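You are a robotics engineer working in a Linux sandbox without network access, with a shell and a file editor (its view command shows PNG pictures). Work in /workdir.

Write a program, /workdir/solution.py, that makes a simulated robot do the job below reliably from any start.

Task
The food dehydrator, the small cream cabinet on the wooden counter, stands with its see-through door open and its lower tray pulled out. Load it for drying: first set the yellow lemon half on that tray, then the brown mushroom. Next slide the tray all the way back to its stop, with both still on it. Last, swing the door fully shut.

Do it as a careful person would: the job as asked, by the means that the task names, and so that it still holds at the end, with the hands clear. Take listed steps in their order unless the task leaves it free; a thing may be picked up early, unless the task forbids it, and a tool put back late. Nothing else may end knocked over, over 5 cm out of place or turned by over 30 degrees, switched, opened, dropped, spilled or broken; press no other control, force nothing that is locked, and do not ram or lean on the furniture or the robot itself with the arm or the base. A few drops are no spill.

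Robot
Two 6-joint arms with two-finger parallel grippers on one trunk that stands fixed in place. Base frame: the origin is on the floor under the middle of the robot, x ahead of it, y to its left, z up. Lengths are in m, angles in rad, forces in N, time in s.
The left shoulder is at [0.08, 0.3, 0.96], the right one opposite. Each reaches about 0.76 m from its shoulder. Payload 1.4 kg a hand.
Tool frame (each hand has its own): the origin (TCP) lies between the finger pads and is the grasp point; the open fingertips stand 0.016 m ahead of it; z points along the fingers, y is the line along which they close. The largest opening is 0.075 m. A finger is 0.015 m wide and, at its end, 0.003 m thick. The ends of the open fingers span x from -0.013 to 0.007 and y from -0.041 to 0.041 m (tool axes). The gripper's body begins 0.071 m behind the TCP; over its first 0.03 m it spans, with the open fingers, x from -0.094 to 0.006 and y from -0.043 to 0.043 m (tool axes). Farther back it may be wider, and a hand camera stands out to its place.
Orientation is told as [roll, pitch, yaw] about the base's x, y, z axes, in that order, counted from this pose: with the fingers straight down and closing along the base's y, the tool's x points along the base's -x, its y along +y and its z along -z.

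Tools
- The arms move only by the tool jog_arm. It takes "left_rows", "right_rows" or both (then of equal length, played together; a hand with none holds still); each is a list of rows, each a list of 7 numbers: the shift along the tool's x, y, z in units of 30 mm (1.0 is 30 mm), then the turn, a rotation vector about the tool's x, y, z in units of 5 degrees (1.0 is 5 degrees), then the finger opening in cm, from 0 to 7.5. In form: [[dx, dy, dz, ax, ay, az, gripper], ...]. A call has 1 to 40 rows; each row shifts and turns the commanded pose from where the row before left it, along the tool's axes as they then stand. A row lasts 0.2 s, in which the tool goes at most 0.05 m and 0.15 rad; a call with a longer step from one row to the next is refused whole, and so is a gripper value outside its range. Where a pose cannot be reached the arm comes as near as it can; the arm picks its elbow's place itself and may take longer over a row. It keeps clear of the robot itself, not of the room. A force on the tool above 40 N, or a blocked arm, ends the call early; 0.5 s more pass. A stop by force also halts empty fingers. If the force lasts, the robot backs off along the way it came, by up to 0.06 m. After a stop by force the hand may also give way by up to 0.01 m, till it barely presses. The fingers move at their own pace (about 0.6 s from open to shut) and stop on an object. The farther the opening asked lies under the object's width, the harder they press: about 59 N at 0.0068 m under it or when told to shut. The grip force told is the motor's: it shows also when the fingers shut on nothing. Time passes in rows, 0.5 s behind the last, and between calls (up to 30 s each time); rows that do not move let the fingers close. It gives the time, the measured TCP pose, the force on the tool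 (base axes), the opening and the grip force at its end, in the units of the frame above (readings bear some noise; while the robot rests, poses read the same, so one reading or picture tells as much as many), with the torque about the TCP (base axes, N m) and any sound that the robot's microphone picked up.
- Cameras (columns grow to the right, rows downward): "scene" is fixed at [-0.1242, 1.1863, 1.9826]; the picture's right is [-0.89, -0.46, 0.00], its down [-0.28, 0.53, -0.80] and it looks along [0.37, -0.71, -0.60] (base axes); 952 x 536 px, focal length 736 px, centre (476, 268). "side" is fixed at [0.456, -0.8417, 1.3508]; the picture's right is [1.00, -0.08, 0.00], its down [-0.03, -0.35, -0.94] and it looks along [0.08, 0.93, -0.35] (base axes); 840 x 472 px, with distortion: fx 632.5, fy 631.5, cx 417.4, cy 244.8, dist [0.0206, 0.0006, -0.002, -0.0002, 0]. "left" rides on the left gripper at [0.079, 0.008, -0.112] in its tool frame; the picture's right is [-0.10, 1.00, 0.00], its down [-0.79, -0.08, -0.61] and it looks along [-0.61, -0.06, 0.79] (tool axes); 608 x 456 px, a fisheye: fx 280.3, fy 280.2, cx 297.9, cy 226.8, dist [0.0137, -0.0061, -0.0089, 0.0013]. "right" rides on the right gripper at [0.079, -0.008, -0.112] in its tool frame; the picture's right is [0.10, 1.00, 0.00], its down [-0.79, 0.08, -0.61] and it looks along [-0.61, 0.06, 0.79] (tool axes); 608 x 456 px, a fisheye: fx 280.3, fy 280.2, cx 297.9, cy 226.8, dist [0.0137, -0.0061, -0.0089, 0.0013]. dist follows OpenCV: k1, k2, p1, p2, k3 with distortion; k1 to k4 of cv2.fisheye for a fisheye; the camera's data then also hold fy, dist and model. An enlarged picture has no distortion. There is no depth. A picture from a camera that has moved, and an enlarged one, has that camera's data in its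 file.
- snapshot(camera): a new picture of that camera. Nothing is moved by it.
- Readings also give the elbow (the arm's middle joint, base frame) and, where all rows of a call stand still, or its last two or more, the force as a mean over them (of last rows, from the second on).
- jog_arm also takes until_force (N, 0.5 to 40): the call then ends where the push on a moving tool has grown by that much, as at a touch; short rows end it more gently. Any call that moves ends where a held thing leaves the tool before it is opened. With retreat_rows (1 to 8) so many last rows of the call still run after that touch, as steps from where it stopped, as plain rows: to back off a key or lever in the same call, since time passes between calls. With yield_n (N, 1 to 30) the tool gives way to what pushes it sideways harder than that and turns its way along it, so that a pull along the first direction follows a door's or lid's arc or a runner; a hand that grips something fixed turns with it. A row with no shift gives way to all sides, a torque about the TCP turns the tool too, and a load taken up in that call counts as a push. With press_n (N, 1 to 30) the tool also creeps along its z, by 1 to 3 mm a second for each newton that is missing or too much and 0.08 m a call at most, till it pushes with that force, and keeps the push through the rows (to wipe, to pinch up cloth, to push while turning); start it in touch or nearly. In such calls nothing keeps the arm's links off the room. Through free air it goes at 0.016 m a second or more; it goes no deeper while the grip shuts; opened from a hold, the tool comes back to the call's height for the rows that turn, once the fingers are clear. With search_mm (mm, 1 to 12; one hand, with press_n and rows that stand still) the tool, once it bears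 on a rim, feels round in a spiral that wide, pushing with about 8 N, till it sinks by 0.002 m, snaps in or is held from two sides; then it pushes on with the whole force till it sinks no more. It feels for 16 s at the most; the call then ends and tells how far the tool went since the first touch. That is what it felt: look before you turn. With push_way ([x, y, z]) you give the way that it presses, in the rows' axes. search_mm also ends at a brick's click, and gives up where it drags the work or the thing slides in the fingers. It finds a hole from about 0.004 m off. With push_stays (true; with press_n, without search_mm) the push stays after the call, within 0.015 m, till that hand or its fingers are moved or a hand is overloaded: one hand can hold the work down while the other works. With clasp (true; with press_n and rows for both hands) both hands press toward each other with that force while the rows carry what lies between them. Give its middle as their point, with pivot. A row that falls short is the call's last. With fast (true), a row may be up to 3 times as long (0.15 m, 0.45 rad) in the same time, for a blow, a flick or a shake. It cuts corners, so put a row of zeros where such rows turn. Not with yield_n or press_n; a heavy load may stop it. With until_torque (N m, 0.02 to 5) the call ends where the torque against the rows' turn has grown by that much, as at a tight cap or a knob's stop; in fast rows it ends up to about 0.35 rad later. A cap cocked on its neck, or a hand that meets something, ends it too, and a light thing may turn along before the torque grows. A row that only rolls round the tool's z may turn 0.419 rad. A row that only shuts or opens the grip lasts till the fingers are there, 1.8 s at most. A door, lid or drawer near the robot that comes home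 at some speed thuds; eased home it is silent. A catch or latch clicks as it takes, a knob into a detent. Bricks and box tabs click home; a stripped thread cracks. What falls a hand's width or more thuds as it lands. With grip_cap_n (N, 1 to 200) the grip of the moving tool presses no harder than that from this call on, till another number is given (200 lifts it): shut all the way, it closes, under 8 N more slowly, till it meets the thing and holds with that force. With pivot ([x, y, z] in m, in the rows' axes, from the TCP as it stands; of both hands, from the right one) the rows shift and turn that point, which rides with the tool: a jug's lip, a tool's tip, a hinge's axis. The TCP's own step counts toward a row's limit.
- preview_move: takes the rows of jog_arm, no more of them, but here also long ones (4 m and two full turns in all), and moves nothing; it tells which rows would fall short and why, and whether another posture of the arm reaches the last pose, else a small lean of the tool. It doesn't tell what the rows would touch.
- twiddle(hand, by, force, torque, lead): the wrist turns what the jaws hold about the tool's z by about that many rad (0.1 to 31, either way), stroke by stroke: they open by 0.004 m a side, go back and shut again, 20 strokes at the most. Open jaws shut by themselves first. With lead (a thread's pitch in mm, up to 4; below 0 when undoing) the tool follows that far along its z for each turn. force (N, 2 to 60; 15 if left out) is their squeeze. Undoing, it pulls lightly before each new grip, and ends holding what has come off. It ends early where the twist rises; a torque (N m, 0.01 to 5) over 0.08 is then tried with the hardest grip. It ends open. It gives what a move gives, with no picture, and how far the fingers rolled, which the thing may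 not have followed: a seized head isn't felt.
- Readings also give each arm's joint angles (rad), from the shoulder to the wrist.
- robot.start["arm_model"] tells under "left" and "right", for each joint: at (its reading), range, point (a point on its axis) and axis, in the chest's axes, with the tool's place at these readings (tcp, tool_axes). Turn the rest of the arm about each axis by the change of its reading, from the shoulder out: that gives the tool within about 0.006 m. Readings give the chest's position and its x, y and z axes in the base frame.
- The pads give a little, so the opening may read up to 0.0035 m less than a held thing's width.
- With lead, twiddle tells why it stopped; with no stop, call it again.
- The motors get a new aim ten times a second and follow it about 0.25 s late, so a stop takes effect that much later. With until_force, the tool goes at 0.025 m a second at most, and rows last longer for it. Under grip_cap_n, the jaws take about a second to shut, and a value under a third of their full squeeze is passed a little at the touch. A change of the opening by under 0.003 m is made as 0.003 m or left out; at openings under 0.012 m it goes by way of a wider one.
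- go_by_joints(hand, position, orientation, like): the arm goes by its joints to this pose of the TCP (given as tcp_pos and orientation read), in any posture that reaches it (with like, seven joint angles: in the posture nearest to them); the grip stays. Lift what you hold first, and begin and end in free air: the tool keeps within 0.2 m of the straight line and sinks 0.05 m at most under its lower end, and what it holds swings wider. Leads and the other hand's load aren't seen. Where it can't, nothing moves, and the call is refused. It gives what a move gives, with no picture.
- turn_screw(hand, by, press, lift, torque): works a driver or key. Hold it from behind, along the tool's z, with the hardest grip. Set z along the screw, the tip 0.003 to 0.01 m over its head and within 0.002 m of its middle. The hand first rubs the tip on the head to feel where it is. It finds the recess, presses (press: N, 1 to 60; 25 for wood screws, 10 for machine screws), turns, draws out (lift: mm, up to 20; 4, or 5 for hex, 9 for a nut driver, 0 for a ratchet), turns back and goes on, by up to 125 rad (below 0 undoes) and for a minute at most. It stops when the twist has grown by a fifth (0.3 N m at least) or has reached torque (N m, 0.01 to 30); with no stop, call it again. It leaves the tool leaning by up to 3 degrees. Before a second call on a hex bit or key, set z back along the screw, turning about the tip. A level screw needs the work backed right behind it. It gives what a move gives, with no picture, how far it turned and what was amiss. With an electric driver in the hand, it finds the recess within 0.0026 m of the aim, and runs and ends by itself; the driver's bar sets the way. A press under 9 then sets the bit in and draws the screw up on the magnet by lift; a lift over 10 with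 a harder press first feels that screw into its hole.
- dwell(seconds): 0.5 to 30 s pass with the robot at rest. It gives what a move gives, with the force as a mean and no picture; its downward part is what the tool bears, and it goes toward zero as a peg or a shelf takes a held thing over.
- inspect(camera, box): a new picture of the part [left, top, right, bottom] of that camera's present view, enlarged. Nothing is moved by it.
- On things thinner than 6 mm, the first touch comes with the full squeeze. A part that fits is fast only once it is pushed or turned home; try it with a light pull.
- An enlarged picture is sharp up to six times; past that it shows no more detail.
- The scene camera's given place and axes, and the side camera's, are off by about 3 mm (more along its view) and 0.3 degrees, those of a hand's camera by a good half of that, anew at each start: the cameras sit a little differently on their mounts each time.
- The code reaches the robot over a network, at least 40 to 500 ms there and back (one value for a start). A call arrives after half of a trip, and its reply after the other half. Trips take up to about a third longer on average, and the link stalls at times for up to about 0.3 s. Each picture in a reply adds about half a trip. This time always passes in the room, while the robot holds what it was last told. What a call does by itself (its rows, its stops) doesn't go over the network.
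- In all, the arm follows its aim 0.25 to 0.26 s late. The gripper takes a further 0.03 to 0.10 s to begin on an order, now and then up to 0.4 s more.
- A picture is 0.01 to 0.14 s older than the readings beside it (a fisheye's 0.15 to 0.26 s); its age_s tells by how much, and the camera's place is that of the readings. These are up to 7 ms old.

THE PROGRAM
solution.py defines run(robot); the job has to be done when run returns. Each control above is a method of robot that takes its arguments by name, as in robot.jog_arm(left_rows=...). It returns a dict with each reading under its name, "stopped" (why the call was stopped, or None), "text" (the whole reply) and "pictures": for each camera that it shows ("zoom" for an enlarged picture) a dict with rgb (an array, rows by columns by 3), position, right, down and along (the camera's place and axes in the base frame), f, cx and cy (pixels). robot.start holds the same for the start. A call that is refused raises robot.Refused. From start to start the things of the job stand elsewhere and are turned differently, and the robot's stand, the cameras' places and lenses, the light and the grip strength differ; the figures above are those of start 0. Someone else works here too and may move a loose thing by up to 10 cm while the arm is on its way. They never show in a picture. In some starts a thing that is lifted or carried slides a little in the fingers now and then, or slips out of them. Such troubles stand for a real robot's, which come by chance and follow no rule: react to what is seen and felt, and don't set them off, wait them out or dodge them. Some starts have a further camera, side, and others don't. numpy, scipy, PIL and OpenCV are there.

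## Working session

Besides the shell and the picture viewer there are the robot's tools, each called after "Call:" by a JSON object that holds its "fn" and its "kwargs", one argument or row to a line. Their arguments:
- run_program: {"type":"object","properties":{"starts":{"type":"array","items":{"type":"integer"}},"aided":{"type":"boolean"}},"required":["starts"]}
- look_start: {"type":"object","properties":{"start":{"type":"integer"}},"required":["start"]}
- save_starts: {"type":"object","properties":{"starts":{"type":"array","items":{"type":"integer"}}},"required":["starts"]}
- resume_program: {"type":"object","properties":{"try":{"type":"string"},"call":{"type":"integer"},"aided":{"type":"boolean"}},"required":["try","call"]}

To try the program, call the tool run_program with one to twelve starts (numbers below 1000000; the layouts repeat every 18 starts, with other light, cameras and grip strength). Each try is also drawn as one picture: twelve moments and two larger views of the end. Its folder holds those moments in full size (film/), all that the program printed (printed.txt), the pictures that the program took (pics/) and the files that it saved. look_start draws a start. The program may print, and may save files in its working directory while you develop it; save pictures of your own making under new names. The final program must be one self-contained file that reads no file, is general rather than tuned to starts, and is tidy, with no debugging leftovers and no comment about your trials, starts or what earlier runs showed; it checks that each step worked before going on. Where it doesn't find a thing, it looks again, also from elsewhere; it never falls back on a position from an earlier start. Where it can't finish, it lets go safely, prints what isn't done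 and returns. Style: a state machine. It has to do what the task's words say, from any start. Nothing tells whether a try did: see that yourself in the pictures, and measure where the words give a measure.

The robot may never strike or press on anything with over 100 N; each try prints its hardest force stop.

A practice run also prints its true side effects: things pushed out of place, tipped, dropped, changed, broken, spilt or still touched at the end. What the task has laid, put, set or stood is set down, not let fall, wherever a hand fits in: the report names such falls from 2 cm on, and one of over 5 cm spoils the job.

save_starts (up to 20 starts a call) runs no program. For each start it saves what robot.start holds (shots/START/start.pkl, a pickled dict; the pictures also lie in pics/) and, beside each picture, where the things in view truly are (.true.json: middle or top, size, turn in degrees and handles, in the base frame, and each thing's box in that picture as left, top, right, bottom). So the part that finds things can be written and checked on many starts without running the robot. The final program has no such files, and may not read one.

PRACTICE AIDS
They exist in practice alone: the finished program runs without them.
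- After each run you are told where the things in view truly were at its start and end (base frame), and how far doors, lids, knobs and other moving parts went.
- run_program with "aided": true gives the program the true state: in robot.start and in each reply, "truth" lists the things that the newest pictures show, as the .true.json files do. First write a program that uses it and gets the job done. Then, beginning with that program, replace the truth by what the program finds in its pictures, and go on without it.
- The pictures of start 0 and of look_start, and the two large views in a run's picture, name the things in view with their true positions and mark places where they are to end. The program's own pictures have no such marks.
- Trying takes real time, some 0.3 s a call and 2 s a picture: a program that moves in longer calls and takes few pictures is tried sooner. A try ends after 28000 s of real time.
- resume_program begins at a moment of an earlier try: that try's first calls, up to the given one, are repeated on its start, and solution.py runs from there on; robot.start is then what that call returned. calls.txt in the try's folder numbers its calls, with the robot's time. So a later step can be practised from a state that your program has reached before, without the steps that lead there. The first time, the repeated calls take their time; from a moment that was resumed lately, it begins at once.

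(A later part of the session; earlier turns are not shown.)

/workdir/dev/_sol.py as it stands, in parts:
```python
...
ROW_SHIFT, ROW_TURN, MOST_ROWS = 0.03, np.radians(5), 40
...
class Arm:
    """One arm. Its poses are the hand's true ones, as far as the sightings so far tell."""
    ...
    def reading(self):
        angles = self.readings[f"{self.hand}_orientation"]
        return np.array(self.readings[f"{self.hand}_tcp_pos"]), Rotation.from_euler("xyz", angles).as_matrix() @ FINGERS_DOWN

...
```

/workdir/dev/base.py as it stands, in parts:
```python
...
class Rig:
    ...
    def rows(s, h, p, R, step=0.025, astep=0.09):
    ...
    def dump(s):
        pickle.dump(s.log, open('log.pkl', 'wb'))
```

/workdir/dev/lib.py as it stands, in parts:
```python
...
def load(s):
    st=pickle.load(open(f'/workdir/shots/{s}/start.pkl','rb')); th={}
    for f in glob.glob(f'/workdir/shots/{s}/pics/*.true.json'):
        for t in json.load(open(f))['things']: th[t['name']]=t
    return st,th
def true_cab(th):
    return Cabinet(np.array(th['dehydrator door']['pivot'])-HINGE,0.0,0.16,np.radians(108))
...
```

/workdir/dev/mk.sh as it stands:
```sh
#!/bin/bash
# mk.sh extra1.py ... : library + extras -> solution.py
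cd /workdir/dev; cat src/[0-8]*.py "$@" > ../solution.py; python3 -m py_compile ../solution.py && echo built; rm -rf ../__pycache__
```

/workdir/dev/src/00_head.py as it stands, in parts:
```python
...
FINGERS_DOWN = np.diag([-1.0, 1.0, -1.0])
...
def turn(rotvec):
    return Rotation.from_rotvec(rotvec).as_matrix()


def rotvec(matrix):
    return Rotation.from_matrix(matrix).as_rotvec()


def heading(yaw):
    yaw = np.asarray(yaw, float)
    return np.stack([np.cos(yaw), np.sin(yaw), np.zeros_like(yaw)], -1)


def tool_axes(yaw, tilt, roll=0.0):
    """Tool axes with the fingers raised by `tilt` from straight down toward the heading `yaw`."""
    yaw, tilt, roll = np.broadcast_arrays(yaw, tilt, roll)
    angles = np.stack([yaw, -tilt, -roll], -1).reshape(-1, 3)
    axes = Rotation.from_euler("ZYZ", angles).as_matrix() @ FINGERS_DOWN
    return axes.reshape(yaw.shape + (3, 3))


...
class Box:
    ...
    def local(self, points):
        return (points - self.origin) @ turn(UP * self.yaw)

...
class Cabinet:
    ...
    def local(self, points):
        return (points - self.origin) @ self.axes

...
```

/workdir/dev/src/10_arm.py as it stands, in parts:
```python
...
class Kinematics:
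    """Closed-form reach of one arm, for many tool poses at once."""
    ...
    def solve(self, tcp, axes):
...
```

```bash
cd /workdir/dev && cat src/40_things.py src/50_control.py
```

```text
# ------------------------------------------------------------------ finding loose things

def above(value, limit, softness):
    return 0.5 + 0.5 * np.tanh((value - limit) / softness)


def looks_like_lemon(brightness, warmth, redness):
    return above(-redness, 0.11, 0.04) * above(warmth, -0.25, 0.1) * above(brightness, -1.3, 0.2)


def looks_like_mushroom(brightness, warmth, redness):
    return (above(redness, 0.028, 0.014) * above(-redness, -0.15, 0.03)
            * above(warmth, -0.36, 0.07) * above(-warmth, -0.16, 0.07) * above(brightness, -1.4, 0.2))


def looks_like_metal(brightness, warmth, redness):
    return above(-warmth, 0.3, 0.1) * above(warmth, -0.95, 0.1) * above(brightness, -0.9, 0.2)


@dataclass(frozen=True)
class Kind:
    """A round thing: its (radius, height) profile and a test of its colour against the counter's."""
    name: str
    profile: np.ndarray
    looks_like: Callable
    stand: float = 0.0              # radius of what it stands on
    grip_height: float = 0.0        # the fingers take it this high over its foot ...
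    pad: np.ndarray = None          # ... with this point of the tool
    may_lean: float = 0.0           # it still comes to stand when let go at this slant
    usual_tilt: float = np.radians(55)

    @property
    def width(self):
        return 2 * self.radius

    @property
    def release(self):
        return min(self.width + 0.014, WIDE_OPEN)

    @property
    def radius(self):
        return self.profile[:, 0].max()

    @property
    def height(self):
        return self.profile[:, 1].max()

    @property
    def middle(self):
        return (self.profile[:, 1].min() + self.height) / 2

    def post(self, foot):
        return Post(foot, self.radius, self.height)

    def outline(self, foot, eye, count, up=UP):
        """Points round the silhouette of the thing standing at `foot`, and the tangents there."""
        sight = foot + self.middle * up - eye
        distance = np.linalg.norm(sight, axis=-1)[..., None, None]
        ahead = unit(sight)[..., None, :]
        side = unit(np.cross(ahead, up))
        angle = ((np.arange(count) + 0.5) * 2 * np.pi / count)[:, None]
        outward = np.cos(angle) * side + np.sin(angle) * np.cross(side, ahead)
        normal = unit(outward - self.radius / distance * ahead)
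        rise = normal @ up
        level = normal - rise[..., None] * up
        spread = np.linalg.norm(level, axis=-1)
        rim = self.profile[np.argmax(spread[..., None] * self.profile[:, 0] + rise[..., None] * self.profile[:, 1], -1)]
        return foot[..., None, :] + rim[..., :1] * unit(level) + rim[..., 1:] * up, np.cross(ahead, outward)


QUARTER = np.linspace(0, np.pi / 2, 12)
LEMON = Kind("lemon half", np.stack([0.029 * np.cos(QUARTER), 0.03 * np.sin(QUARTER)], 1), looks_like_lemon,
             stand=0.029, grip_height=0.011, pad=np.array([-0.001, 0.0, 0.012]), may_lean=np.radians(18))
MUSHROOM = Kind("mushroom", np.vstack([np.stack([0.025 * np.cos(QUARTER), 0.028 + 0.016 * np.sin(QUARTER)], 1),
                                       np.stack([0.012 + 0.013 * np.cos(QUARTER), 0.028 - 0.011 * np.sin(QUARTER)], 1)]),
                looks_like_mushroom,
                stand=0.01, grip_height=0.028, pad=np.array([-0.003, 0.0, 0.006]), may_lean=np.radians(6))
CAN = Kind("can", np.array([[0.023, 0.0], [0.0265, 0.007], [0.0265, 0.077], [0.0235, 0.088]]), looks_like_metal)
CAN_LID = Kind("lid", np.array([[0.022, 0.088]]), looks_like_metal)


def wood_colour(view, cabinet):
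    """The counter's colour in this picture, from the stretch before and beside the cabinet."""
    x, y = np.meshgrid(np.arange(-0.2, 0.2, 0.008), np.arange(-0.7, 0.2, 0.008))
    uv = view.project(cabinet.point(np.stack([x.ravel(), y.ravel(), np.zeros(x.size)], 1)))
    colours = view.colour[view.index(uv[view.shows(uv)])]
    colours = colours[(colours[:, 1] > 0.3) & (np.abs(colours[:, 2]) < 0.1)]
    return np.median(colours, 0) if len(colours) > 30 else np.array([4.9, 0.67, 0.0])


def thing_scores(view, wood, kind, feet, solids):
    """For each place: how well the thing's colour and outline fit there, and how much of it is in sight."""
    likely = kind.looks_like(*np.moveaxis(view.colour - wood, -1, 0))
    points, tangents = kind.outline(feet, view.eye, 16)
    middle = points.mean(1, keepdims=True)
    inner = np.concatenate([middle + 0.75 * (points - middle), middle + 0.35 * (points[:, ::2] - middle)], 1)
    outer = middle + 1.35 * (points - middle)

    def sample(where):
        uv = view.project(where)
        seen = view.shows(uv)
        for solid in solids:
            seen &= ~solid.hides(view.eye, where)
        return uv, seen

    def mean(values, seen):
        return np.sum(values * seen, 1) / np.maximum(seen.sum(1), 3)

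    uv, in_sight = sample(inner)
    inside = mean(likely[view.index(uv)], in_sight)
    uv, seen = sample(outer)
    outside = mean(likely[view.index(uv)], seen)
    uv, seen = sample(points)
    reach = int(np.clip(view.size_of(0.003, feet.mean(0)), 2, 5))
    edges = mean(view.edge_score(uv, image_normals(view, points, tangents)[1], reach), seen)
    return 0.65 * inside - 0.35 * outside + 0.5 * edges * np.sqrt(inside), in_sight.mean(1)


def can_scores(view, wood, feet, solids):
    """A can shows a metal lid over an upright wall that is neither bare wood nor metal."""
    lid, in_sight = thing_scores(view, wood, CAN_LID, feet, solids)
    heights = np.linspace(0.012, 0.075, 8)[:, None, None]
    sideways = unit(np.cross(feet - view.eye, UP))[:, None, None] * np.array([-1, 1])[:, None] * CAN.radius
    walls = (feet[:, None, None] + heights * UP + sideways).reshape(len(feet), -1, 3)
    uv, normal = image_normals(view, walls, UP)
    wall = mean_edge_score(view, uv, normal, int(np.clip(view.size_of(0.003, feet.mean(0)), 2, 5)))
    front = feet[:, None] + heights[:5, 0] * UP - CAN.radius * unit((feet - view.eye) * [1, 1, 0])[:, None]
    label = above((view.colour - wood)[view.index(view.project(front))][..., 1], -0.42, 0.1).mean(1)
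    return (0.6 * lid + 0.7 * wall * np.sqrt(np.maximum(lid, 0))) * (0.4 + 0.6 * label), in_sight


def pooled(results):
    """One score for each place from the scores of several pictures."""
    score, in_sight = (np.array(column) for column in zip(*results))
    return np.sum(score * in_sight, 0) / (np.sum(in_sight, 0) + 0.15)


def places(middle, axes, *spans):
    """A grid of places about a point; each span is (from, to, step) along one of the axes."""
    grid = np.meshgrid(*(np.arange(low, high + 1e-6, step) for low, high, step in spans))
    return middle + np.stack([g.ravel() for g in grid], 1) @ axes.T[:len(spans)]


def fit_thing(views, kind, foot, spread, solids=()):
    """Fit the thing's outline; returns its foot and the share of the outline that was found."""
    def shape_of(now):
        shapes = []
        for view in views:
            points, tangents = kind.outline(foot + now, view.eye, 60)
            seen = ~np.any([np.zeros(60, bool)] + [solid.hides(view.eye, points) for solid in solids], 0)
            shapes.append((lambda x, p=points[seen]: p + x - now, tangents[seen]))
        return shapes

    x, _, share = fit_edges(shape_of, views, np.diag(spread), (7, 5, 3, 2, 2))
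    return foot + x, share


# ------------------------------------------------------------------ moving an arm

ROW_SHIFT, ROW_TURN, MOST_ROWS = 0.03, np.radians(5), 40
FREE, CAREFUL, CREEP = 0.03, 0.012, 0.005           # tool travel in one row
FIRST_DOUBT = np.concatenate([np.radians([1.0, 1.0, 1.2, 2.5, 2.5, 2.5]), [0.007, 0.007, 0.003]])
DRIFT = np.concatenate([np.radians([0.3, 0.3, 0.4, 0.8, 0.8, 0.8]), [0.001, 0.001, 0.001]])


class Blocked(Exception):
    """A move met something, or no free way was found."""


class Arm:
    """One arm. Its poses are the hand's true ones, as far as the sightings so far tell."""

    def __init__(self, robot, hand, readings):
        self.robot, self.hand, self.readings = robot, hand, readings
        self.kinematics = Kinematics(robot.start, hand)
        self.errors, self.covariance = np.zeros(len(FIRST_DOUBT)), np.diag(FIRST_DOUBT ** 2)
        self.opening = self.width

    @property
    def width(self):
        return float(np.clip(self.readings[f"{self.hand}_grip_width"], 0, WIDE_OPEN))

    def reading(self):
        angles = self.readings[f"{self.hand}_orientation"]
        return np.array(self.readings[f"{self.hand}_tcp_pos"]), Rotation.from_euler("xyz", angles).as_matrix() @ FINGERS_DOWN

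    def pose(self):
        tcp, axes = self.reading()
        error = self.kinematics.effect(tcp, axes) @ self.errors
        return tcp + error[3:], turn(error[:3]) @ axes

    def reading_for(self, tcp, axes):
        read_tcp, read_axes = tcp, axes
        for _ in range(3):
            error = self.kinematics.effect(read_tcp, read_axes) @ self.errors
            read_tcp, read_axes = tcp - error[3:], turn(-error[:3]) @ axes
        return read_tcp, read_axes

    def jog(self, rows, **limits):
        """Play rows of [shift, turn]; returns the reason if they were stopped."""
        rows = [[*map(float, row), 100 * self.opening] for row in rows]
        for first in range(0, len(rows), MOST_ROWS):
            reply = self.robot.jog_arm(**{f"{self.hand}_rows": rows[first:first + MOST_ROWS]}, **limits)
            self.readings.update(reply)
            if reply["stopped"]:
                return reply["stopped"]
        return None

    def follow(self, poses, step, **limits):
        """Go through the poses in straight lines; returns the reason if the move was stopped."""
        tcp, axes = self.reading()
        rows, travel = [], 0.0
        for pose in poses:
            to_tcp, to_axes = self.reading_for(*pose)
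            shift, twist = to_tcp - tcp, rotvec(axes.T @ to_axes)
            count = int(np.ceil(max(np.linalg.norm(shift) / step, np.linalg.norm(twist) / min(5 * step, 0.12), 1e-6)))
            for _ in range(count):
                rows.append(np.concatenate([shift @ axes / ROW_SHIFT, twist / ROW_TURN]) / count)
                axes = axes @ turn(twist / count)
            travel += np.linalg.norm(shift) + 0.15 * np.linalg.norm(twist)
            tcp = to_tcp
        self.covariance = self.covariance + np.diag(DRIFT ** 2) * (min(travel, 0.3) / 0.3)
        return self.jog(rows + [np.zeros(6)], **limits)

    def go(self, poses, step, within=0.004):
        """Go through the poses, then make up for what the soft joints leave of the last one."""
        stopped = self.follow(poses, step)
        for _ in range(3):
            if stopped or self.miss(*poses[-1]) < within:
                break
            stopped = self.follow(poses[-1:], min(step, CAREFUL))
        if stopped:
            raise Blocked(f"the {self.hand} arm was stopped: {stopped}")

    def miss(self, tcp, axes):
        now, now_axes = self.pose()
        return max(np.linalg.norm(tcp - now), 0.1 * np.linalg.norm(rotvec(axes @ now_axes.T)))

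    def grip(self, opening, **limits):
        self.opening = float(np.clip(opening, 0, WIDE_OPEN))
        self.jog([np.zeros(6)] * 2, **limits)

    def snapshot(self):
        return self.robot.snapshot(camera=self.hand)["pictures"][self.hand]

    def view(self, picture):
        """A picture just taken by this hand, with its camera where it truly is."""
        (read_tcp, read_axes), (tcp, axes) = self.reading(), self.pose()
        twist = axes @ read_axes.T
        moved = {name: twist @ picture[name] for name in ("right", "down", "along")}
        moved["position"] = tcp + twist @ (picture["position"] - read_tcp)
        return hand_view({**picture, **moved}, tcp, axes, self.width)

    def sight(self, view, cabinet, tray_spread=0.001):
        """Learn the arm's errors from the cabinet in a hand picture; returns the tray's travel, or None."""
        effect = self.kinematics.effect(*self.reading())
        change, covariance, share = sight_cabinet(view, self.pose()[0], cabinet, effect, self.covariance, tray_spread)
        if share < 0.55:
            return None
        self.errors = self.errors + change[:-1]
        self.covariance = covariance[:-1, :-1] + np.diag(DRIFT ** 2) * 0.1
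        return cabinet.tray_out + change[-1]
```

```bash
cd /workdir/dev && cat src/60_plan.py lib.py x_touch.py
```

```text
# ------------------------------------------------------------------ planning

FINGER_COUNT = 2 * len(FINGER_BALLS)


@dataclass(frozen=True)
class Load:
    """A thing in the hand: its foot and its upright axis in the tool frame."""
    kind: Kind
    foot: np.ndarray
    up: np.ndarray

    def points(self):
        side = unit(np.cross(self.up, [0.0, 1.0, 0.0]))
        ring = heading(np.arange(8) * np.pi / 4)[:, :2] @ np.stack([side, np.cross(self.up, side)])
        rims = [(self.kind.stand, 0.0), *self.kind.profile[[0, 6]]]
        return self.foot + np.vstack([r * ring + z * self.up for r, z in rims] + [self.kind.height * self.up])


def clearance(arm, tcp, axes, opening, solids, touchable=(), load=None):
    """The least gap between the arm and the solids. Fingers and load may meet the touchable ones."""
    centres, radii = arm.kinematics.balls(tcp, axes, opening)
    gaps = [(solid.distance(centres[..., FINGER_COUNT:, :]) - radii[FINGER_COUNT:]).min(-1) for solid in touchable]
    if load:
        points = tcp[..., None, :] + load.points() @ np.swapaxes(axes, -1, -2)
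        centres, radii = np.concatenate([centres, points], -2), np.concatenate([radii, np.zeros(points.shape[-2])])
    gaps += [(solid.distance(centres) - radii).min(-1) for solid in solids]
    return np.min(gaps, 0)


def spare_reach(arm, tcp, axes):
    """Reach in hand at true poses, for which the motors have to read a little otherwise."""
    middle = np.unravel_index(np.argmax(arm.kinematics.solve(tcp, axes).spare), tcp.shape[:-1])
    error = arm.kinematics.effect(tcp[middle], axes[middle]) @ arm.errors
    return arm.kinematics.solve(tcp - error[3:], turn(-error[:3]) @ axes).spare


def plan_path(arm, goal, opening, solids, load=None, margin=0.03):
    """A smooth way to the goal pose that keeps clear of the solids; a load is kept level and low."""
    (tcp, axes), (to_tcp, to_axes) = arm.pose(), goal
    twist = rotvec(to_axes @ axes.T)
    knots = np.linspace(0, 1, 5)
    rng = np.random.default_rng()

    def paths(bends, count):
        s = np.linspace(0, 1, count + 1)
        blend = np.stack([np.interp(s, knots, e) for e in np.eye(len(knots))[1:-1]], 1)
        bend = blend @ bends
        twists = turn(bend[..., 3:].reshape(-1, 3)).reshape(bend.shape[:2] + (3, 3))
        return tcp + s[:, None] * (to_tcp - tcp) + bend[..., :3], twists @ turn(s[:, None] * twist) @ axes

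    def costs(bends):
        p, r = paths(bends, 24)
        gap = clearance(arm, p, r, opening, solids, load=load)
        spare = arm.kinematics.solve(p, r).spare
        reach_wanted = np.minimum(0.015, np.linspace(spare[0, 0], spare[0, -1], p.shape[1]))
        steps = np.linalg.norm(np.diff(p, axis=1), axis=-1) + 0.08 * np.linalg.norm(np.diff(r, axis=1), axis=(-2, -1))
        danger = (np.maximum(1 - gap / margin, 0) ** 3 * 12 + np.maximum(reach_wanted - spare, 0) * 1500)
        if load:
            danger = danger + 15 * np.maximum((p + r @ load.foot)[..., 2] - COUNTER_HEIGHT - 0.04, 0)
        return np.sum((steps + 0.004) * (1 + np.maximum(danger[:, 1:], danger[:, :-1])), 1) + 3 * np.sum(steps ** 2, 1)

    spread = np.array([0.06, 0.06, 0.06] + ([0.0, 0.0, 0.25] if load else [0.25] * 3))
    best = np.zeros((1, 3, 6))
    for scale in (1.0, 1.0, 0.6, 0.4, 0.3, 0.2, 0.15, 0.1):
        noise = 0.7 * (rng.normal(size=(100, 3, 6)) + rng.normal(size=(100, 1, 6))) * spread * scale
        tries = np.concatenate([best, best[rng.integers(len(best), size=100)] + noise])
        best = tries[np.argsort(costs(tries))[:6]]
    p, r = (a[0] for a in paths(best[:1], 48))
    gap = clearance(arm, p, r, opening, solids, load=load)
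    if gap.min() < min(0.004, gap[0] - 0.002, gap[-1] - 0.002):
        raise Blocked(f"no free way for the {arm.hand} arm")
    return list(zip(p[12::12], r[12::12])) if not load else list(zip(p[6::6], r[6::6]))


def combinations(*values):
    return [g.ravel() for g in np.meshgrid(*values, indexing="ij")]


def bearing(arm, point):
    offset = point - arm.kinematics.base
    return np.arctan2(offset[..., 1], offset[..., 0])


def grasp_pose(kind, foot, axes):
    return foot + kind.grip_height * UP - axes @ kind.pad, axes


class Grasp(NamedTuple):
    axes: np.ndarray
    approach: np.ndarray            # from the grasp back to where the last, straight stretch begins
    tilt: float
    merit: float


def merit(gap, spare):
    """Plans are ranked by their tightest spot; below 0 they won't do."""
    gap, spare = np.minimum(gap, 0.02), np.minimum(1.5 * (spare - 0.002), 0.02)
    return np.minimum(gap, spare) + 0.1 * (gap + spare)


def plan_grasps(arm, kind, foot, counter, solids):
    """For each tilt of the hand, the best way to take the thing from the counter."""
    grasps = []
    for tilt in np.radians(np.arange(20, 76, 2.5)):
        swing, slope = combinations(np.radians(np.arange(-60, 61, 7.5)), np.radians([20, 45, 70, 90]))
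        yaw = bearing(arm, foot) + swing
        tcp, axes = grasp_pose(kind, foot, tool_axes(yaw, tilt))
        approach = 0.055 * (np.sin(slope)[:, None] * UP - np.cos(slope)[:, None] * heading(yaw))
        line = tcp + np.linspace(0, 1, 5)[:, None, None] * approach
        along = np.broadcast_to(axes, line.shape + (3,))
        load = Load(kind, (foot - tcp[0]) @ axes[0], UP @ axes[0])
        gap = np.minimum(clearance(arm, line, along, WIDE_OPEN, solids, [counter]).min(0),
                         clearance(arm, line[2:], along[2:], kind.width, solids, load=load).min(0))
        score = merit(gap, spare_reach(arm, line, along).min(0)) - 0.003 * np.abs(swing) - 0.002 * np.abs(slope - 0.9)
        k = np.argmax(score)
        grasps.append(Grasp(axes[k], approach[k], tilt, score[k]))
    return grasps


class Placing(NamedTuple):
    spot: np.ndarray                # in the cabinet's frame
    axes: np.ndarray
    tilt: float
    merit: float


def tray_spots(cabinet):
    inset = 0.04
    x, y = combinations(np.arange(cabinet.tray_front + inset, -0.01, 0.017),
                        np.linspace(inset - TRAY_HALF_WIDTH, TRAY_HALF_WIDTH - inset, 10))
    return np.stack([x, y, np.full_like(x, TRAY_MESH)], 1)


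def placing_options(arm, kind, cabinet, tilt, solids):
    """All ways to set the thing on the tray with this tilt: spots, hand poses and merits."""
    spots = tray_spots(cabinet)
    index, swing = combinations(np.arange(len(spots)), np.radians(np.arange(-30, 31, 10)))
    spots, feet = spots[index], cabinet.point(spots[index])
    tcp, axes = grasp_pose(kind, feet, tool_axes(bearing(arm, feet) + swing, tilt))
    line = tcp + np.array([0.0, 0.025])[:, None, None] * UP
    along = np.broadcast_to(axes, line.shape + (3,))
    load = Load(kind, (feet[0] - tcp[0]) @ axes[0], UP @ axes[0])
    gap = clearance(arm, line, along, kind.release, solids, cabinet.tray(), load).min(0)
    rim = np.minimum(TRAY_HALF_WIDTH - np.abs(spots[:, 1]), spots[:, 0] - cabinet.tray_front)
    fingers = arm.kinematics.balls(tcp, axes, kind.release)[0][:, :FINGER_COUNT]
    low = np.where(fingers[..., 2] < COUNTER_HEIGHT + TRAY_RIM + 0.008, 1.0, np.nan)
    fingers = cabinet.local(fingers)
    finger_rim = np.minimum(TRAY_HALF_WIDTH - np.abs(fingers[..., 1]), fingers[..., 0] - cabinet.tray_front) - 0.006
    gap = np.minimum(gap, np.nan_to_num(finger_rim * low, nan=1.0).min(1))
    score = merit(gap, spare_reach(arm, line, along).min(0)) - 0.003 * np.abs(swing) + 0.15 * np.minimum(rim - 0.06, 0)
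    return spots, tcp, axes, score


def plan_placing(arm, kind, cabinet, tilt, solids, next_kind=None):
    """The best place on the tray for this tilt, which leaves room for the thing that comes next."""
    spots, _, axes, score = placing_options(arm, kind, cabinet, tilt, solids)
    if next_kind:
        later_spots, tcp, later_axes, later = placing_options(arm, next_kind, cabinet, next_kind.usual_tilt, solids)
        best = np.argsort(-later)[:60]
        centres, radii = arm.kinematics.balls(tcp[best], later_axes[best], next_kind.release)
        for spot in np.unique(spots, axis=0):
            post = kind.post(cabinet.point(spot))
            gap = np.minimum((post.distance(centres) - radii).min(1),
                             np.linalg.norm(later_spots[best] - spot, axis=1) - kind.radius - next_kind.radius)
            here = np.all(spots == spot, 1)
            left = np.minimum(later[best], 1.2 * gap).max()
            score[here] = np.minimum(score[here], left) + 0.2 * (score[here] + left)
    k = np.argmax(score)
    return Placing(spots[k], axes[k], tilt, score[k])
import glob, json, pickle, sys, os, time
_src=''.join(open(f).read() for f in sorted(glob.glob('/workdir/dev/src/[0-8]*.py')))
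open('/workdir/dev/_sol.py','w').write(_src)
sys.path.insert(0,'/workdir/dev')
from _sol import *
import _sol
np.set_printoptions(precision=4,suppress=True,linewidth=200)
def load(s):
    st=pickle.load(open(f'/workdir/shots/{s}/start.pkl','rb')); th={}
    for f in glob.glob(f'/workdir/shots/{s}/pics/*.true.json'):
        for t in json.load(open(f))['things']: th[t['name']]=t
    return st,th
def true_cab(th):
    return Cabinet(np.array(th['dehydrator door']['pivot'])-HINGE,0.0,0.16,np.radians(108))
def pose_of(r,h): return np.array(r[h+'_tcp_pos']), Rotation.from_euler('xyz',r[h+'_orientation']).as_matrix()@FINGERS_DOWN
def canvas(v,s=1):
    im=v.picture['rgb'][:,:,::-1].copy(); im[v.blocked>0]=im[v.blocked>0]//2+np.array([60,0,0],np.uint8)
    return cv2.resize(im,None,fx=s,fy=s,interpolation=cv2.INTER_CUBIC)
def dots(im,uv,col=(0,0,255),s=1,r=1):
    for u,w in np.reshape(uv,(-1,2)):
        if abs(u)<5000 and abs(w)<5000: cv2.circle(im,(int(((u+.5)*s-.5)*8),int(((w+.5)*s-.5)*8)),int(r*8),col,-1,cv2.LINE_AA,3)
def mont(ims,n,path='/workdir/dev/a.png'):
    h=max(i.shape[0] for i in ims);w=max(i.shape[1] for i in ims)
    ims=[cv2.copyMakeBorder(i,0,h-i.shape[0],0,w-i.shape[1],0) for i in ims]
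    while len(ims)%n: ims.append(np.zeros_like(ims[0]))
    cv2.imwrite(path,np.vstack([np.hstack(ims[i:i+n]) for i in range(0,len(ims),n)]))
def fixed_view(st,c):
    v=View(st['pictures'][c])
    for h in('left','right'):
        v.block(*Kinematics(st,h).balls(*pose_of(st,h),0.075),0.012)
    return v

import pickle
def run(robot):
    np.set_printoptions(precision=1,suppress=True,linewidth=200)
    th={t['name']:t for t in robot.start['truth']}
    cab=Cabinet(np.array(th['dehydrator door']['pivot'])-HINGE,0.0,0.16,np.radians(108))
    rd=dict(robot.start); arm=Arm(robot,'right',rd); log=[]
    fixed=cab.shell()+cab.tray()+cab.tray(True)+cab.door()+[cab.dial(),cab.counter()]
    things=[Post(np.array(t['centre'][:2]+[.9]),.03,t['size'][2]) for n,t in th.items() if 'size' in t and 'centre' in t and 'dehy' not in n]
    def to(p,yaw,tilt,roll=0):
        goal=(np.array(p),tool_axes(*np.radians([yaw,tilt,roll])))
        arm.go(plan_path(arm,goal,arm.opening,fixed+things),FREE)
    def sight(tag):
        pic=arm.snapshot(); a=arm.pose(); out=arm.sight(arm.view(pic),cab); b=arm.pose()
        log.append((tag,dict(rd,truth=None),pic))
        print(tag,out is not None,'innov',(b[0]-a[0])*1000,np.degrees(rotvec(b[1]@a[1].T)),'off',(b[0]-arm.reading()[0])*1000,'j',np.degrees(arm.errors[:6]))
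    to(cab.point([-.30,-.26,.17]),10,42); sight('survey')
    to(cab.point([-.22,-.1,.12]),30,55); sight('b')
    to(cab.point([-.19,-.08,.075]),20,72,-60); sight('c')
    to(cab.point([-.19,-.08,.075]),20,72,60); sight('d')
    for tilt in (62,35):
        p=cab.point([-.06,-.22,.045 if tilt>50 else .032])
        to(p,12,tilt); sight('low')
        axes=arm.pose()[1]
        for k in range(9):
            arm.jog([np.r_[-0.003*UP@axes/ROW_SHIFT,0,0,0],np.zeros(6),np.zeros(6)])
            q,Q=arm.pose(); print('  ',tilt,'z',round((q[2]-.9)*1000,1),'tilt',np.degrees(np.arccos(-Q[2,2])).round(1),'F',rd['right_wrist_force'],rd['right_wrist_torque'][1],end=';')
        print(); sight('down')
        arm.follow([(p,axes)],CAREFUL)
    pickle.dump(log,open('log.pkl','wb'))
```

View /workdir/start0/pics/000_scene.png

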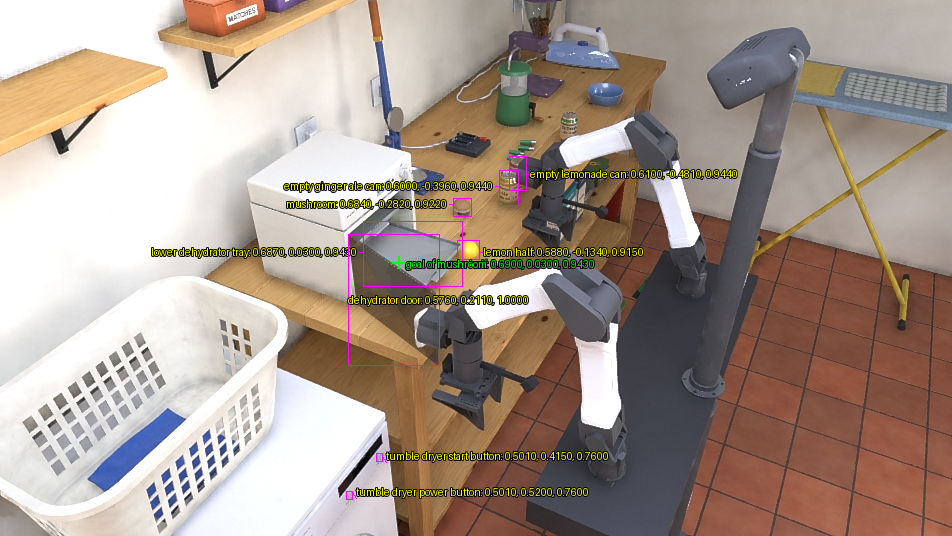

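View /workdir/start0/pics/000_side.png

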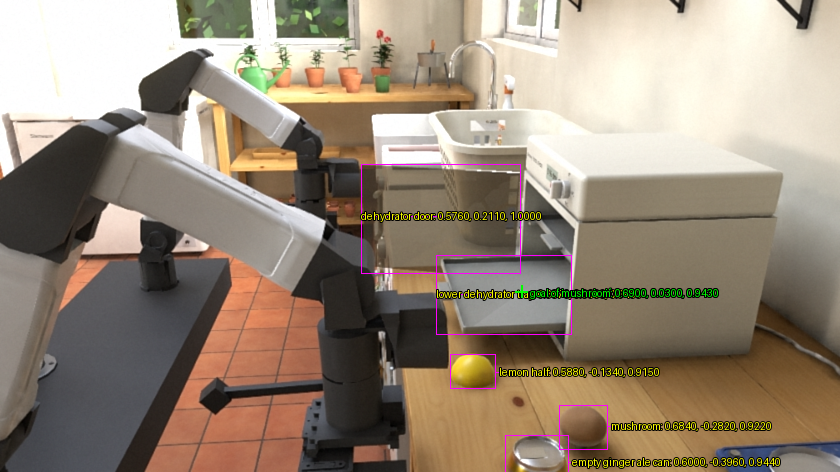

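```bash
cd /workdir/dev && cat t_things.py t_plan.py summ.py && python3 summ.py 2>&1 | head -60; ls /workdir/runs; cat /workdir/shots/0/pics/*scene.true.json | head -c 2500
```

```text
from lib import *
for s in range(18):
  st,th=load(s); T=true_cab(th)
  for cams in (['scene'],['scene','side']):
    t=time.time(); vs=[fixed_view(st,c) for c in cams]
    c,q=refine_cabinet(vs,T); woods=[wood_colour(v,c) for v in vs]
    ang=np.radians(np.arange(0,112,1.)); ds=door_angle_scores(vs,c,ang); k=ds.argmax()
    out=f'{s} {len(cams)} door {k} {ds[k]:.2f}/{ds[np.abs(ang-ang[k])>.15].max():.2f}'
    feet=places(c.origin,c.axes,(-.26,.2,.006),(-.8,.1,.006)); solids=c.shell()+c.tray()
    for kind in (LEMON,MUSHROOM):
        sc=pooled([thing_scores(v,w,kind,feet,solids) for v,w in zip(vs,woods)]); k=sc.argmax()
        e=(feet[k]-th[kind.name]['centre'])[:2]*1000
        out+=f' | {kind.name[:3]} {e.round()} {sc[k]:.2f}/{sc[np.linalg.norm(feet-feet[k],axis=1)>.05].max():.2f}'
    sc=pooled([can_scores(v,w,feet,solids) for v,w in zip(vs,woods)]); cans=np.array([t['centre'] for n,t in th.items() if ' can' in n])
    out+=' | cans'
    for i in range(4):
        k=sc.argmax(); out+=f' {sc[k]:.2f}({np.linalg.norm((cans-feet[k])[:,:2],axis=1).min()*1000:.0f})'; sc[np.linalg.norm(feet-feet[k],axis=1)<.05]=0
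    print(out,f'{time.time()-t:.1f}s')
from lib import *
class R: pass
for s in range(18):
    st,th=load(s); T=true_cab(th); r=R(); r.start=st; arm=Arm(r,'right',dict(st))
    foot=lambda n:np.array(th[n]['centre'][:2]+[.9])
    fixed=T.shell()+T.tray(True)+T.door()+[T.dial()]
    cans=[CAN.post(foot(n)) for n in th if ' can' in n]
    out=f'{s}'; t=time.time(); placed=[]
    for kind,other in((LEMON,MUSHROOM),(MUSHROOM,None)):
        sol=fixed+T.tray()+cans+([other.post(foot(other.name))] if other else [])
        G=plan_grasps(arm,kind,foot(kind.name),T.counter(),sol)
        ok=[f'{np.degrees(g.tilt):.0f}:{g.merit*1000:.0f}' for g in G if g.merit>-0.003]
        P=[plan_placing(arm,kind,T,np.radians(a),fixed+[T.counter()]+placed,other) for a in (40,45,50,55,60,65)]
        b=max(P[:4] if kind is MUSHROOM else P,key=lambda p:p.merit); placed=[kind.post(T.point(b.spot))]
        out+=f'\n  {kind.name[:3]} grasp {" ".join(ok[::-1][:8])} | place '+' '.join(f'{p.merit*1000:.0f}' for p in P)+f' {b.spot[:2].round(3)}'
    print(out,f'{time.time()-t:.1f}s')
import pickle, json, glob, sys, os
import numpy as np
np.set_printoptions(precision=3,suppress=True,linewidth=200)
for s in sorted(int(x) for x in os.listdir('shots')):
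    st=pickle.load(open(f'shots/{s}/start.pkl','rb'))
    th={}
    for f in glob.glob(f'shots/{s}/pics/*.true.json'):
        for t in json.load(open(f))['things']: th[t['name']]=t
    print('==',s,list(st['pictures']),st['left_tcp_pos'],st['right_tcp_pos'],st['chest position'], 'scene',st['pictures']['scene']['position'],st['pictures']['scene']['f'], st['pictures']['scene']['rgb'].shape, 'side',st['pictures'].get('side',{}).get('position'))
    for n,t in th.items():
        if 'dryer' in n: continue
        print('   ',n,{k:v for k,v in t.items() if k not in('name','box','moves','shut_open','tilt')})
Traceback (most recent call last):
  File "/workdir/dev/summ.py", line 4, in <module>
    for s in sorted(int(x) for x in os.listdir('shots')):
                                    ~~~~~~~~~~^^^^^^^^^
FileNotFoundError: [Errno 2] No such file or directory: 'shots'
002_start2
003_start13
003_start2
004_start12
004_start9
{"time_s": 0.0, "things": [{"name": "lemon half", "centre": [0.588, -0.134, 0.915], "size": [0.058, 0.058, 0.03], "yaw": -30.0, "tilt": 0, "foot_top_z": [0.9, 0.93], "box": [457, 240, 479, 259]}, {"name": "lower dehydrator tray mesh", "top": [0.69, 0.03, 0.943], "size": [0.22, 0.19], "yaw": -90.0}, {"name": "mushroom", "centre": [0.684, -0.282, 0.922], "size": [0.05, 0.05, 0.044], "yaw": -33.0, "tilt": 0, "foot_top_z": [0.9, 0.944], "box": [453, 198, 471, 216]}, {"name": "lower dehydrator tray", "centre": [0.687, 0.03, 0.943], "handles": [[0.569, 0.03, 0.948]], "moves": "slides", "axis": [-1.0, 0.0, 0.0], "now": 0.16, "shut_open": [0.0, 0.17], "box": [363, 221, 462, 286]}, {"name": "dehydrator door", "centre": [0.576, 0.211, 1.0], "handles": [[0.481, 0.273, 1.0]], "moves": "turns", "axis": [0.0, 0.0, -1.0], "pivot": [0.713, 0.168, 0.9], "now": 108.0, "shut_open":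 [0.0, 110.0], "box": [348, 234, 439, 365]}, {"name": "empty ginger ale can", "centre": [0.6, -0.396, 0.944], "size": [0.053, 0.053, 0.088], "yaw": -90.0, "tilt": 0, "foot_top_z": [0.9, 0.988], "box": [499, 170, 518, 205]}, {"name": "tumble dryer start button", "centre": [0.501, 0.415, 0.76], "handles": [[0.499, 0.415, 0.76]], "moves": "slides", "axis": [1.0, 0.0, 0.0], "now": -0.0, "shut_open": [0.0, 0.002], "box": [376, 453, 382, 461]}, {"name": "empty lemonade can", "centre": [0.61, -0.481, 0.944], "size": [0.053, 0.053, 0.088], "yaw": -90.0, "tilt": 0, "foot_top_z": [0.9, 0.988], "box": [509, 156, 526, 190]}, {"name": "tumble dryer power button", "centre": [0.501, 0.52, 0.76], "handles": [[0.499, 0.52, 0.76]], "moves": "slides", "axis": [1.0, 0.0, 0.0], "now": -0.0, "shut_open": [0.0, 0.002], "box": [346, 491, 352, 499]}, {"name": "rechargeable battery", "centre": [0.68, -0.611, 0.907], "size": [0.013, 0.05, 0.013], "yaw": -90.0, "tilt": 0, "foot_top_z": [0.9, 0.913]}, {"name": "tumble dryer program dial", "centre": [0.493, 0.675, 0.776], "handles": [[0.491, 0.675, 0.776]], "moves": "turns", "axis": [1.0, 0.0, 0.0], "pivot": [0.503, 0.675, 0.776], "now": 0.0, "shut_open": [0.0, 315.0]}]}
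```

```bash
cd /workdir/dev && cat > t_lay.py <<'E'
from lib import *
for s in range(18):
    st,th=load(s); T=true_cab(th)
    L=lambda n:(T.local(np.array(th[n]['centre']))[:2]*1000).round().astype(int)
    others=[(n.split()[-1],*L(n)) for n,t in th.items() if 'centre' in t and 'dehy' not in n and 'dryer' not in n and n not in('mushroom','lemon half') and L(n)[1]>-750]
    print(s,T.origin[:2].round(3),'L',np.round(st['left_tcp_pos'][:2],2),'R',np.round(st['right_tcp_pos'][:2],2),'lem',L('lemon half'),'mus',L('mushroom'),' '.join(f'{n}({a},{b})' for n,a,b in others))
st,th=load(0)
print(st['arm_model']['right']['range']); print(Kinematics(st,'right').base,Kinematics(st,'left').base, [Kinematics(load(s)[0],'right').base.round(3).tolist() for s in (1,5,9)])
E
python3 t_lay.py
```

```text
0 [0.72 0.03] L [0.31 0.3 ] R [ 0.4 -0.3] lem [-132 -164] mus [ -36 -312] can(-120,-426) can(-110,-511) battery(-40,-641)
1 [ 0.77 -0.02] L [0.4 0.3] R [ 0.4 -0.3] lem [ -72 -156] mus [-180 -178] can(-120,-323) can(-110,-408) battery(-40,-538)
2 [0.72 0.03] L [0.31 0.3 ] R [ 0.39 -0.3 ] lem [ -74 -348] mus [-197 -433] can(-120,-505) can(-110,-590)
3 [ 0.72 -0.02] L [0.4 0.3] R [ 0.4 -0.3] lem [-169 -140] mus [-194 -267] can(-120,-327) can(-110,-412) battery(-40,-622)
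4 [0.72 0.03] L [0.31 0.3 ] R [ 0.39 -0.3 ] lem [-140 -300] mus [ -36 -316] can(-120,-500) can(-110,-585)
5 [0.72 0.13] L [0.31 0.3 ] R [ 0.4 -0.3] lem [-104 -209] mus [-152 -378] can(-120,-465) can(-110,-550)
6 [0.67 0.03] L [0.5 0.3] R [ 0.4 -0.3] lem [-135 -252] mus [ -73 -360] can(-120,-507) can(-110,-592)
7 [ 0.72 -0.07] L [0.4 0.3] R [ 0.4 -0.3] lem [ -92 -260] mus [-189 -421] can(-120,-530) can(-110,-615)
8 [ 0.72 -0.02] L [0.4 0.3] R [ 0.4 -0.3] lem [-140  -65] mus [-189 -276] can(-175,-365) can(-165,-450) battery(-95,-660)
9 [0.67 0.08] L [0.3  0.25] R [ 0.31 -0.3 ] lem [ -46 -403] mus [-192 -424] can(-120,-508) can(-110,-593)
10 [0.67 0.03] L [0.5 0.3] R [ 0.4 -0.3] lem [-143 -294] mus [ -41 -382] can(-120,-484) can(-110,-569) battery(-40,-699) cloth(82,643)
11 [ 0.67 -0.02] L [0.4 0.3] R [ 0.4 -0.3] lem [-170  -60] mus [ -83 -156] can(-120,-259) can(-110,-344) battery(-28,-594) can(-130,-674)
12 [0.72 0.03] L [0.31 0.3 ] R [ 0.4 -0.3] lem [-167 -323] mus [ -37 -348] can(-120,-520) can(-110,-605)
13 [0.67 0.08] L [0.3  0.24] R [ 0.4 -0.3] lem [ -62 -276] mus [ -49 -405] can(-120,-481) can(-110,-566) battery(-28,-736)
14 [0.72 0.03] L [0.31 0.3 ] R [ 0.31 -0.55] lem [-186 -335] mus [ -67 -389] can(-120,-516) can(-110,-601)
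15 [0.72 0.03] L [0.31 0.3 ] R [ 0.4 -0.3] lem [ -37 -199] mus [ -71 -335] can(-120,-417) can(-110,-502) battery(-40,-632)
16 [ 0.77 -0.02] L [0.4 0.3] R [ 0.4 -0.3] lem [-176 -218] mus [-146 -374] can(-120,-502) can(-110,-587)
17 [ 0.72 -0.02] L [0.4 0.3] R [ 0.4 -0.3] lem [ -80 -259] mus [ -39 -499] can(-120,-533) can(-110,-618)
[[-2.58309, 3.01942], [-1.53589, 2.05949], [0.0, 0.0], [0.03491, 3.05433], [-1.53589, 1.53589], [0.03491, 3.10669], [-2.05949, 2.05949]]
[ 0.06 -0.3   0.96] [0.06 0.3  0.96] [[0.06, -0.3, 0.96], [0.06, -0.3, 0.96], [0.06, -0.3, 0.96]]
```

```bash
cd /workdir/runs/004_start12 && ls -R | head -40; head -c 1500 calls.txt; echo; cat printed.txt | head -c 3500; python3 - <<'E'
import pickle
L=pickle.load(open('/workdir/runs/004_start12/log.pkl','rb'))
r=L[-1][1]
print({k:v for k,v in r.items() if k not in('pictures','arm_model','truth')})
print(r['arm_model']['right'])
E
```

```text
.:
calls.txt
film
film.png
log.pkl
pics
printed.txt
solution.py

./film:
00_0s.png
01_5s.png
02_11s.png
03_16s.png
04_23s.png
05_31s.png
06_36s.png
07_42s.png
08_50s.png
09_56s.png
10_62s.png
11_66s.png

./pics:
000_left.json
000_left.png
000_right.json
000_right.png
000_scene.json
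000_scene.png
000_side.json
000_side.png
004_right.json
004_right.png
008_right.json
008_right.png
011_right.json
011_right.png
016_right.json
016_right.png
1 4.2 s jog_arm
2 5.2 s jog_arm
3 5.2 s snapshot
4 9.8 s jog_arm
5 10.8 s jog_arm
6 10.8 s snapshot
7 16.1 s jog_arm
8 16.2 s snapshot
9 22.9 s jog_arm
10 23.9 s jog_arm
11 24.9 s jog_arm
12 25.0 s snapshot
13 31.0 s jog_arm
14 32.2 s jog_arm
15 33.2 s jog_arm
16 33.2 s snapshot
17 35.1 s jog_arm
18 36.3 s jog_arm
19 37.5 s jog_arm
20 38.7 s jog_arm
21 39.9 s jog_arm
22 41.1 s jog_arm
23 42.3 s jog_arm
24 43.5 s jog_arm
25 44.7 s jog_arm
26 44.8 s snapshot
27 46.7 s jog_arm
28 50.2 s jog_arm
29 51.0 s jog_arm
30 51.8 s jog_arm
31 52.6 s jog_arm
32 52.7 s snapshot
33 54.5 s jog_arm
34 55.7 s jog_arm
35 56.9 s jog_arm
36 58.1 s jog_arm
37 59.3 s jog_arm
38 60.5 s jog_arm
39 61.7 s jog_arm
40 62.9 s jog_arm
41 64.1 s jog_arm
42 64.2 s snapshot
43 66.0 s jog_arm

survey True innov [-1.3 -1.3  1.3] [ 0.2 -0.1  0.3] off [-1.3 -1.3  1.3] j [-0.1 -0.2 -0.1  0.1 -0.4 -0.1]
b True innov [-1.2 -1.2 -1.8] [-0.3  0.3 -0.1] off [-2.3 -2.7 -0.2] j [-0.1 -0.1  0.1  0.3 -0.2 -0.1]
c True innov [ 0.6 -1.5 -0.7] [-0.6  0.2  0.1] off [-0.9 -4.  -1.1] j [-0.3 -0.3  0.2  0.8 -0.5 -0.6]
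d True innov [-1.4  1.5  0.4] [ 0.5 -0.3  0.7] off [-3.3 -2.5 -1.4] j [-0.5 -0.2  0.5 -0.  -1.4 -0.5]
low True innov [ 2.6  2.8 -2.2] [ 0.4 -0.4 -0.6] off [-0.2  0.1 -3.2] j [-0.   0.2  0.7 -1.2 -0.6  0.3]
   62 z 42.0 tilt 62.4 F [-2.2, -0.7, 1.4] 0.08;   62 z 41.4 tilt 62.6 F [-2.2, -1.0, 1.5] 0.09;   62 z 38.8 tilt 62.7 F [-0.6, 0.2, 1.4] 0.08;   62 z 35.6 tilt 62.7 F [0.9, -0.2, 2.4] 0.06;   62 z 32.7 tilt 62.8 F [-0.2, 0.0, 2.3] 0.05;   62 z 30.8 tilt 62.8 F [0.7, 0.0, 3.4] 0.55;   62 z 30.7 tilt 62.8 F [1.4, 0.5, 4.4] 0.82;   62 z 30.6 tilt 62.9 F [1.9, 1.3, 6.2] 1.13;   62 z 30.5 tilt 62.9 F [2.7, -0.6, 8.5] 1.41;
down True innov [ 0.3 -0.1  1. ] [-0.  -0.1 -0.1] off [-0.1  0.  -2.1] j [-0.   0.1  0.7 -1.2 -0.4  0.3]
low True innov [-1.1  1.3  1.5] [-0.2  0.5  0.2] off [ 1.4  1.8 -1.2] j [ 0.1 -0.5  1.3 -0.7 -0.3  0.3]
   35 z 16.8 tilt 33.4 F [2.9, 0.4, -1.3] 0.05;   35 z 16.6 tilt 33.8 F [5.8, 2.2, 1.5] 0.08;   35 z 16.4 tilt 34.2 F [7.5, 1.6, 2.0] 0.05;   35 z 16.2 tilt 34.3 F [5.9, 1.4, 3.1] 0.04;   35 z 16.1 tilt 34.4 F [6.8, 1.4, 3.4] 0.08;   35 z 15.8 tilt 34.6 F [6.1, 1.0, 3.6] 0.06;   35 z 15.6 tilt 34.8 F [6.3, 1.3, 4.8] 0.06;   35 z 15.4 tilt 35.0 F [5.1, 1.5, 4.9] 0.11;   35 z 14.9 tilt 35.2 F [5.6, 0.4, 6.4] 0.08;
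down True innov [-0.1  0.1  1. ] [ 0.1 -0.  -0.1] off [ 0.5  1.7 -0.5] j [ 0.2 -0.5  1.2 -0.6 -0.3  0.4]
{'stopped': None, 'text': "time: 64.1\nleft_tcp_pos: [0.307, 0.3002, 0.885]\nleft_orientation: [-0.007, -0.007, 0.0]\nleft_wrist_force: [0.8, 0.3, 0.7]\nleft_mean force: [0.31, 0.25, -0.14]\nleft_wrist_torque: [-0.01, -0.04, 0.01]\nleft_grip_width: 0.075\nleft_gripper_force: 0.0\nleft_joint angles: [-0.005, 0.136, 0.0, 2.065, 0.934, 1.564, -0.005]\nleft_elbow: [0.1159, 0.3, 1.2219]\nright_tcp_pos: [0.6491, -0.1924, 0.9164]\nright_orientation: [-0.012, -0.616, 0.22]\nright_wrist_force: [5.6, 0.4, 6.4]\nright_mean force: [7.58, 1.45, 6.78]\nright_wrist_torque: [0.12, 0.08, 0.07]\nright_grip_width: 0.075\nright_gripper_force: 0.1\nright_joint angles: [0.18, 1.038, 0.0, 0.599, 0.888, 1.56, -0.031]\nright_elbow: [0.3031, -0.2558, 1.094]\nright joints allow a turn about the tool's z of: [2.094, -2.094]\nchest position: [-0.0003, -0.0, 0.9601]\nchest axes: [[1.0, 0.0, 0.0002], [0.0, 1.0, 0.0], [-0.0002, 0.0, 1.0]]", 'time': 64.1, 'left_tcp_pos': [0.307, 0.3002, 0.885], 'left_orientation': [-0.007, -0.007, 0.0], 'left_wrist_force': [0.8, 0.3, 0.7], 'left_wrist_torque': [-0.01, -0.04, 0.01], 'left_grip_width': 0.075, 'left_gripper_force': 0.0, 'left_joint angles': [-0.005, 0.136, 0.0, 2.065, 0.934, 1.564, -0.005], 'left_elbow': [0.1159, 0.3, 1.2219], 'right_tcp_pos': [0.6491, -0.1924, 0.9164], 'right_orientation': [-0.012, -0.616, 0.22], 'right_wrist_force': [5.6, 0.4, 6.4], 'right_wrist_torque': [0.12, 0.08, 0.07], 'right_grip_width': 0.075, 'right_gripper_force': 0.1, 'right_joint angles': [0.18, 1.038, 0.0, 0.599, 0.888, 1.56, -0.031], 'right_elbow': [0.3031, -0.2558, 1.094], 'chest position': [-0.0003, -0.0, 0.9601], 'chest axes': [[1.0, 0.0, 0.0002], [0.0, 1.0, 0.0], [-0.0002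, 0.0, 1.0]], "right joints allow a turn about the tool's z of": [2.094, -2.094], 'left_mean force': [0.31, 0.25, -0.14], 'right_mean force': [7.58, 1.45, 6.78], 'right hand out of reach, approached as far as the arm can': "row 1 (row 1: the arm can't take that pose from this posture; short by 0.008 m and 0.017 rad)"}
{'at': [0.00471, 0.46792, 0.0, 1.62892, 1.04301, 1.56469, -0.00576], 'range': [[-2.58309, 3.01942], [-1.53589, 2.05949], [0.0, 0.0], [0.03491, 3.05433], [-1.53589, 1.53589], [0.03491, 3.10669], [-2.05949, 2.05949]], 'point': [[0.06, -0.3, -0.0409], [0.08, -0.2999, 0.0], [0.08, -0.2999, 0.0], [0.1991, -0.2993, 0.2356], [0.4411, -0.2982, 0.1645], [0.4807, -0.298, 0.0906], [0.4412, -0.298, 0.0552]], 'axis': [[0.0, 0.0, 1.0], [-0.0047, 1.0, 0.0], [0.0, 0.0, 0.0], [-0.0047, 1.0, 0.0], [-0.0047, 1.0, 0.0], [-1.0, -0.0047, -0.0017], [0.0016, 0.0061, -1.0]], 'slides': [False, False, False, False, False, False, False], 'tcp': [0.3975, -0.2977, -0.0759], 'tool_axes': [[-0.9999, -0.0105, -0.0017], [-0.0105, 0.9999, 0.0061], [0.0016, 0.0061, -1.0]]}
```

```bash
cd /workdir/dev && cat > x_hyst.py <<'E'

import pickle
def run(robot):
    rd=dict(robot.start); arm=Arm(robot,'right',rd); log=[]
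    p0,_=arm.reading(); cmd=[np.round(p0+[.0035,0,.0155],2),FINGERS_DOWN.copy()]
    def rows_to(p,R,step=.03):
        tcp,axes=cmd; shift=p-tcp; tw=rotvec(axes.T@R); n=int(np.ceil(max(np.linalg.norm(shift)/step,np.linalg.norm(tw)/.1,1e-6))); rows=[]
        for _ in range(n):
            rows.append([*(shift@axes/ROW_SHIFT/n),*(tw/ROW_TURN/n),7.5]); axes=axes@turn(tw/n)
        return rows
    def to(p,R,tag,step=.03):
        r=robot.jog_arm(right_rows=rows_to(np.array(p),R,step)+[[0]*6+[7.5]]); cmd[:]=[np.array(p),R]
        log.append((tag,np.array(p),R,{k:v for k,v in r.items() if k.startswith('right') or k=='stopped'}))
    A=lambda t:tool_axes(0.1,np.radians(t))
    to(cmd[0],cmd[1],'start')
    to([.40,-.25,1.0],A(20),'m'); to([.5,-.25,1.04],A(55),'m'); base=np.array([.62,-.22,1.0]); to(base,A(55),'m')
    for k in (0,2,1):
        for d in [*range(2,13,2),*range(10,-13,-2),*range(-10,1,2)]:
            to(base+np.eye(3)[k]*d/1000,A(55),f'a{k}')
    for d in (1,2,3,4,3,2,1,0,-1,-2,-3,-4,-2,0): to(base,A(55+d),'pitch')
    pre=[]
    for t in (40,55,70):
        to(base-[.03,0,0],A(t),'m')
        for n in np.arange(.03,.24,.005):
            r=robot.preview_move(right_rows=[[*(heading(.14)*n@cmd[1]/ROW_SHIFT),0,0,0,7.5]]); p=cmd[0]+heading(.14)*n
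            pre.append((t,n,float(arm.kinematics.solve(p,cmd[1]).spare),r['text']))
    to(base,A(60),'m')
    for n in range(1,19): to(base+heading(.14)*n*.008,A(60),'out')
    pickle.dump((log,pre),open('log.pkl','wb'))
E
./mk.sh x_hyst.py
```

```text
built
```

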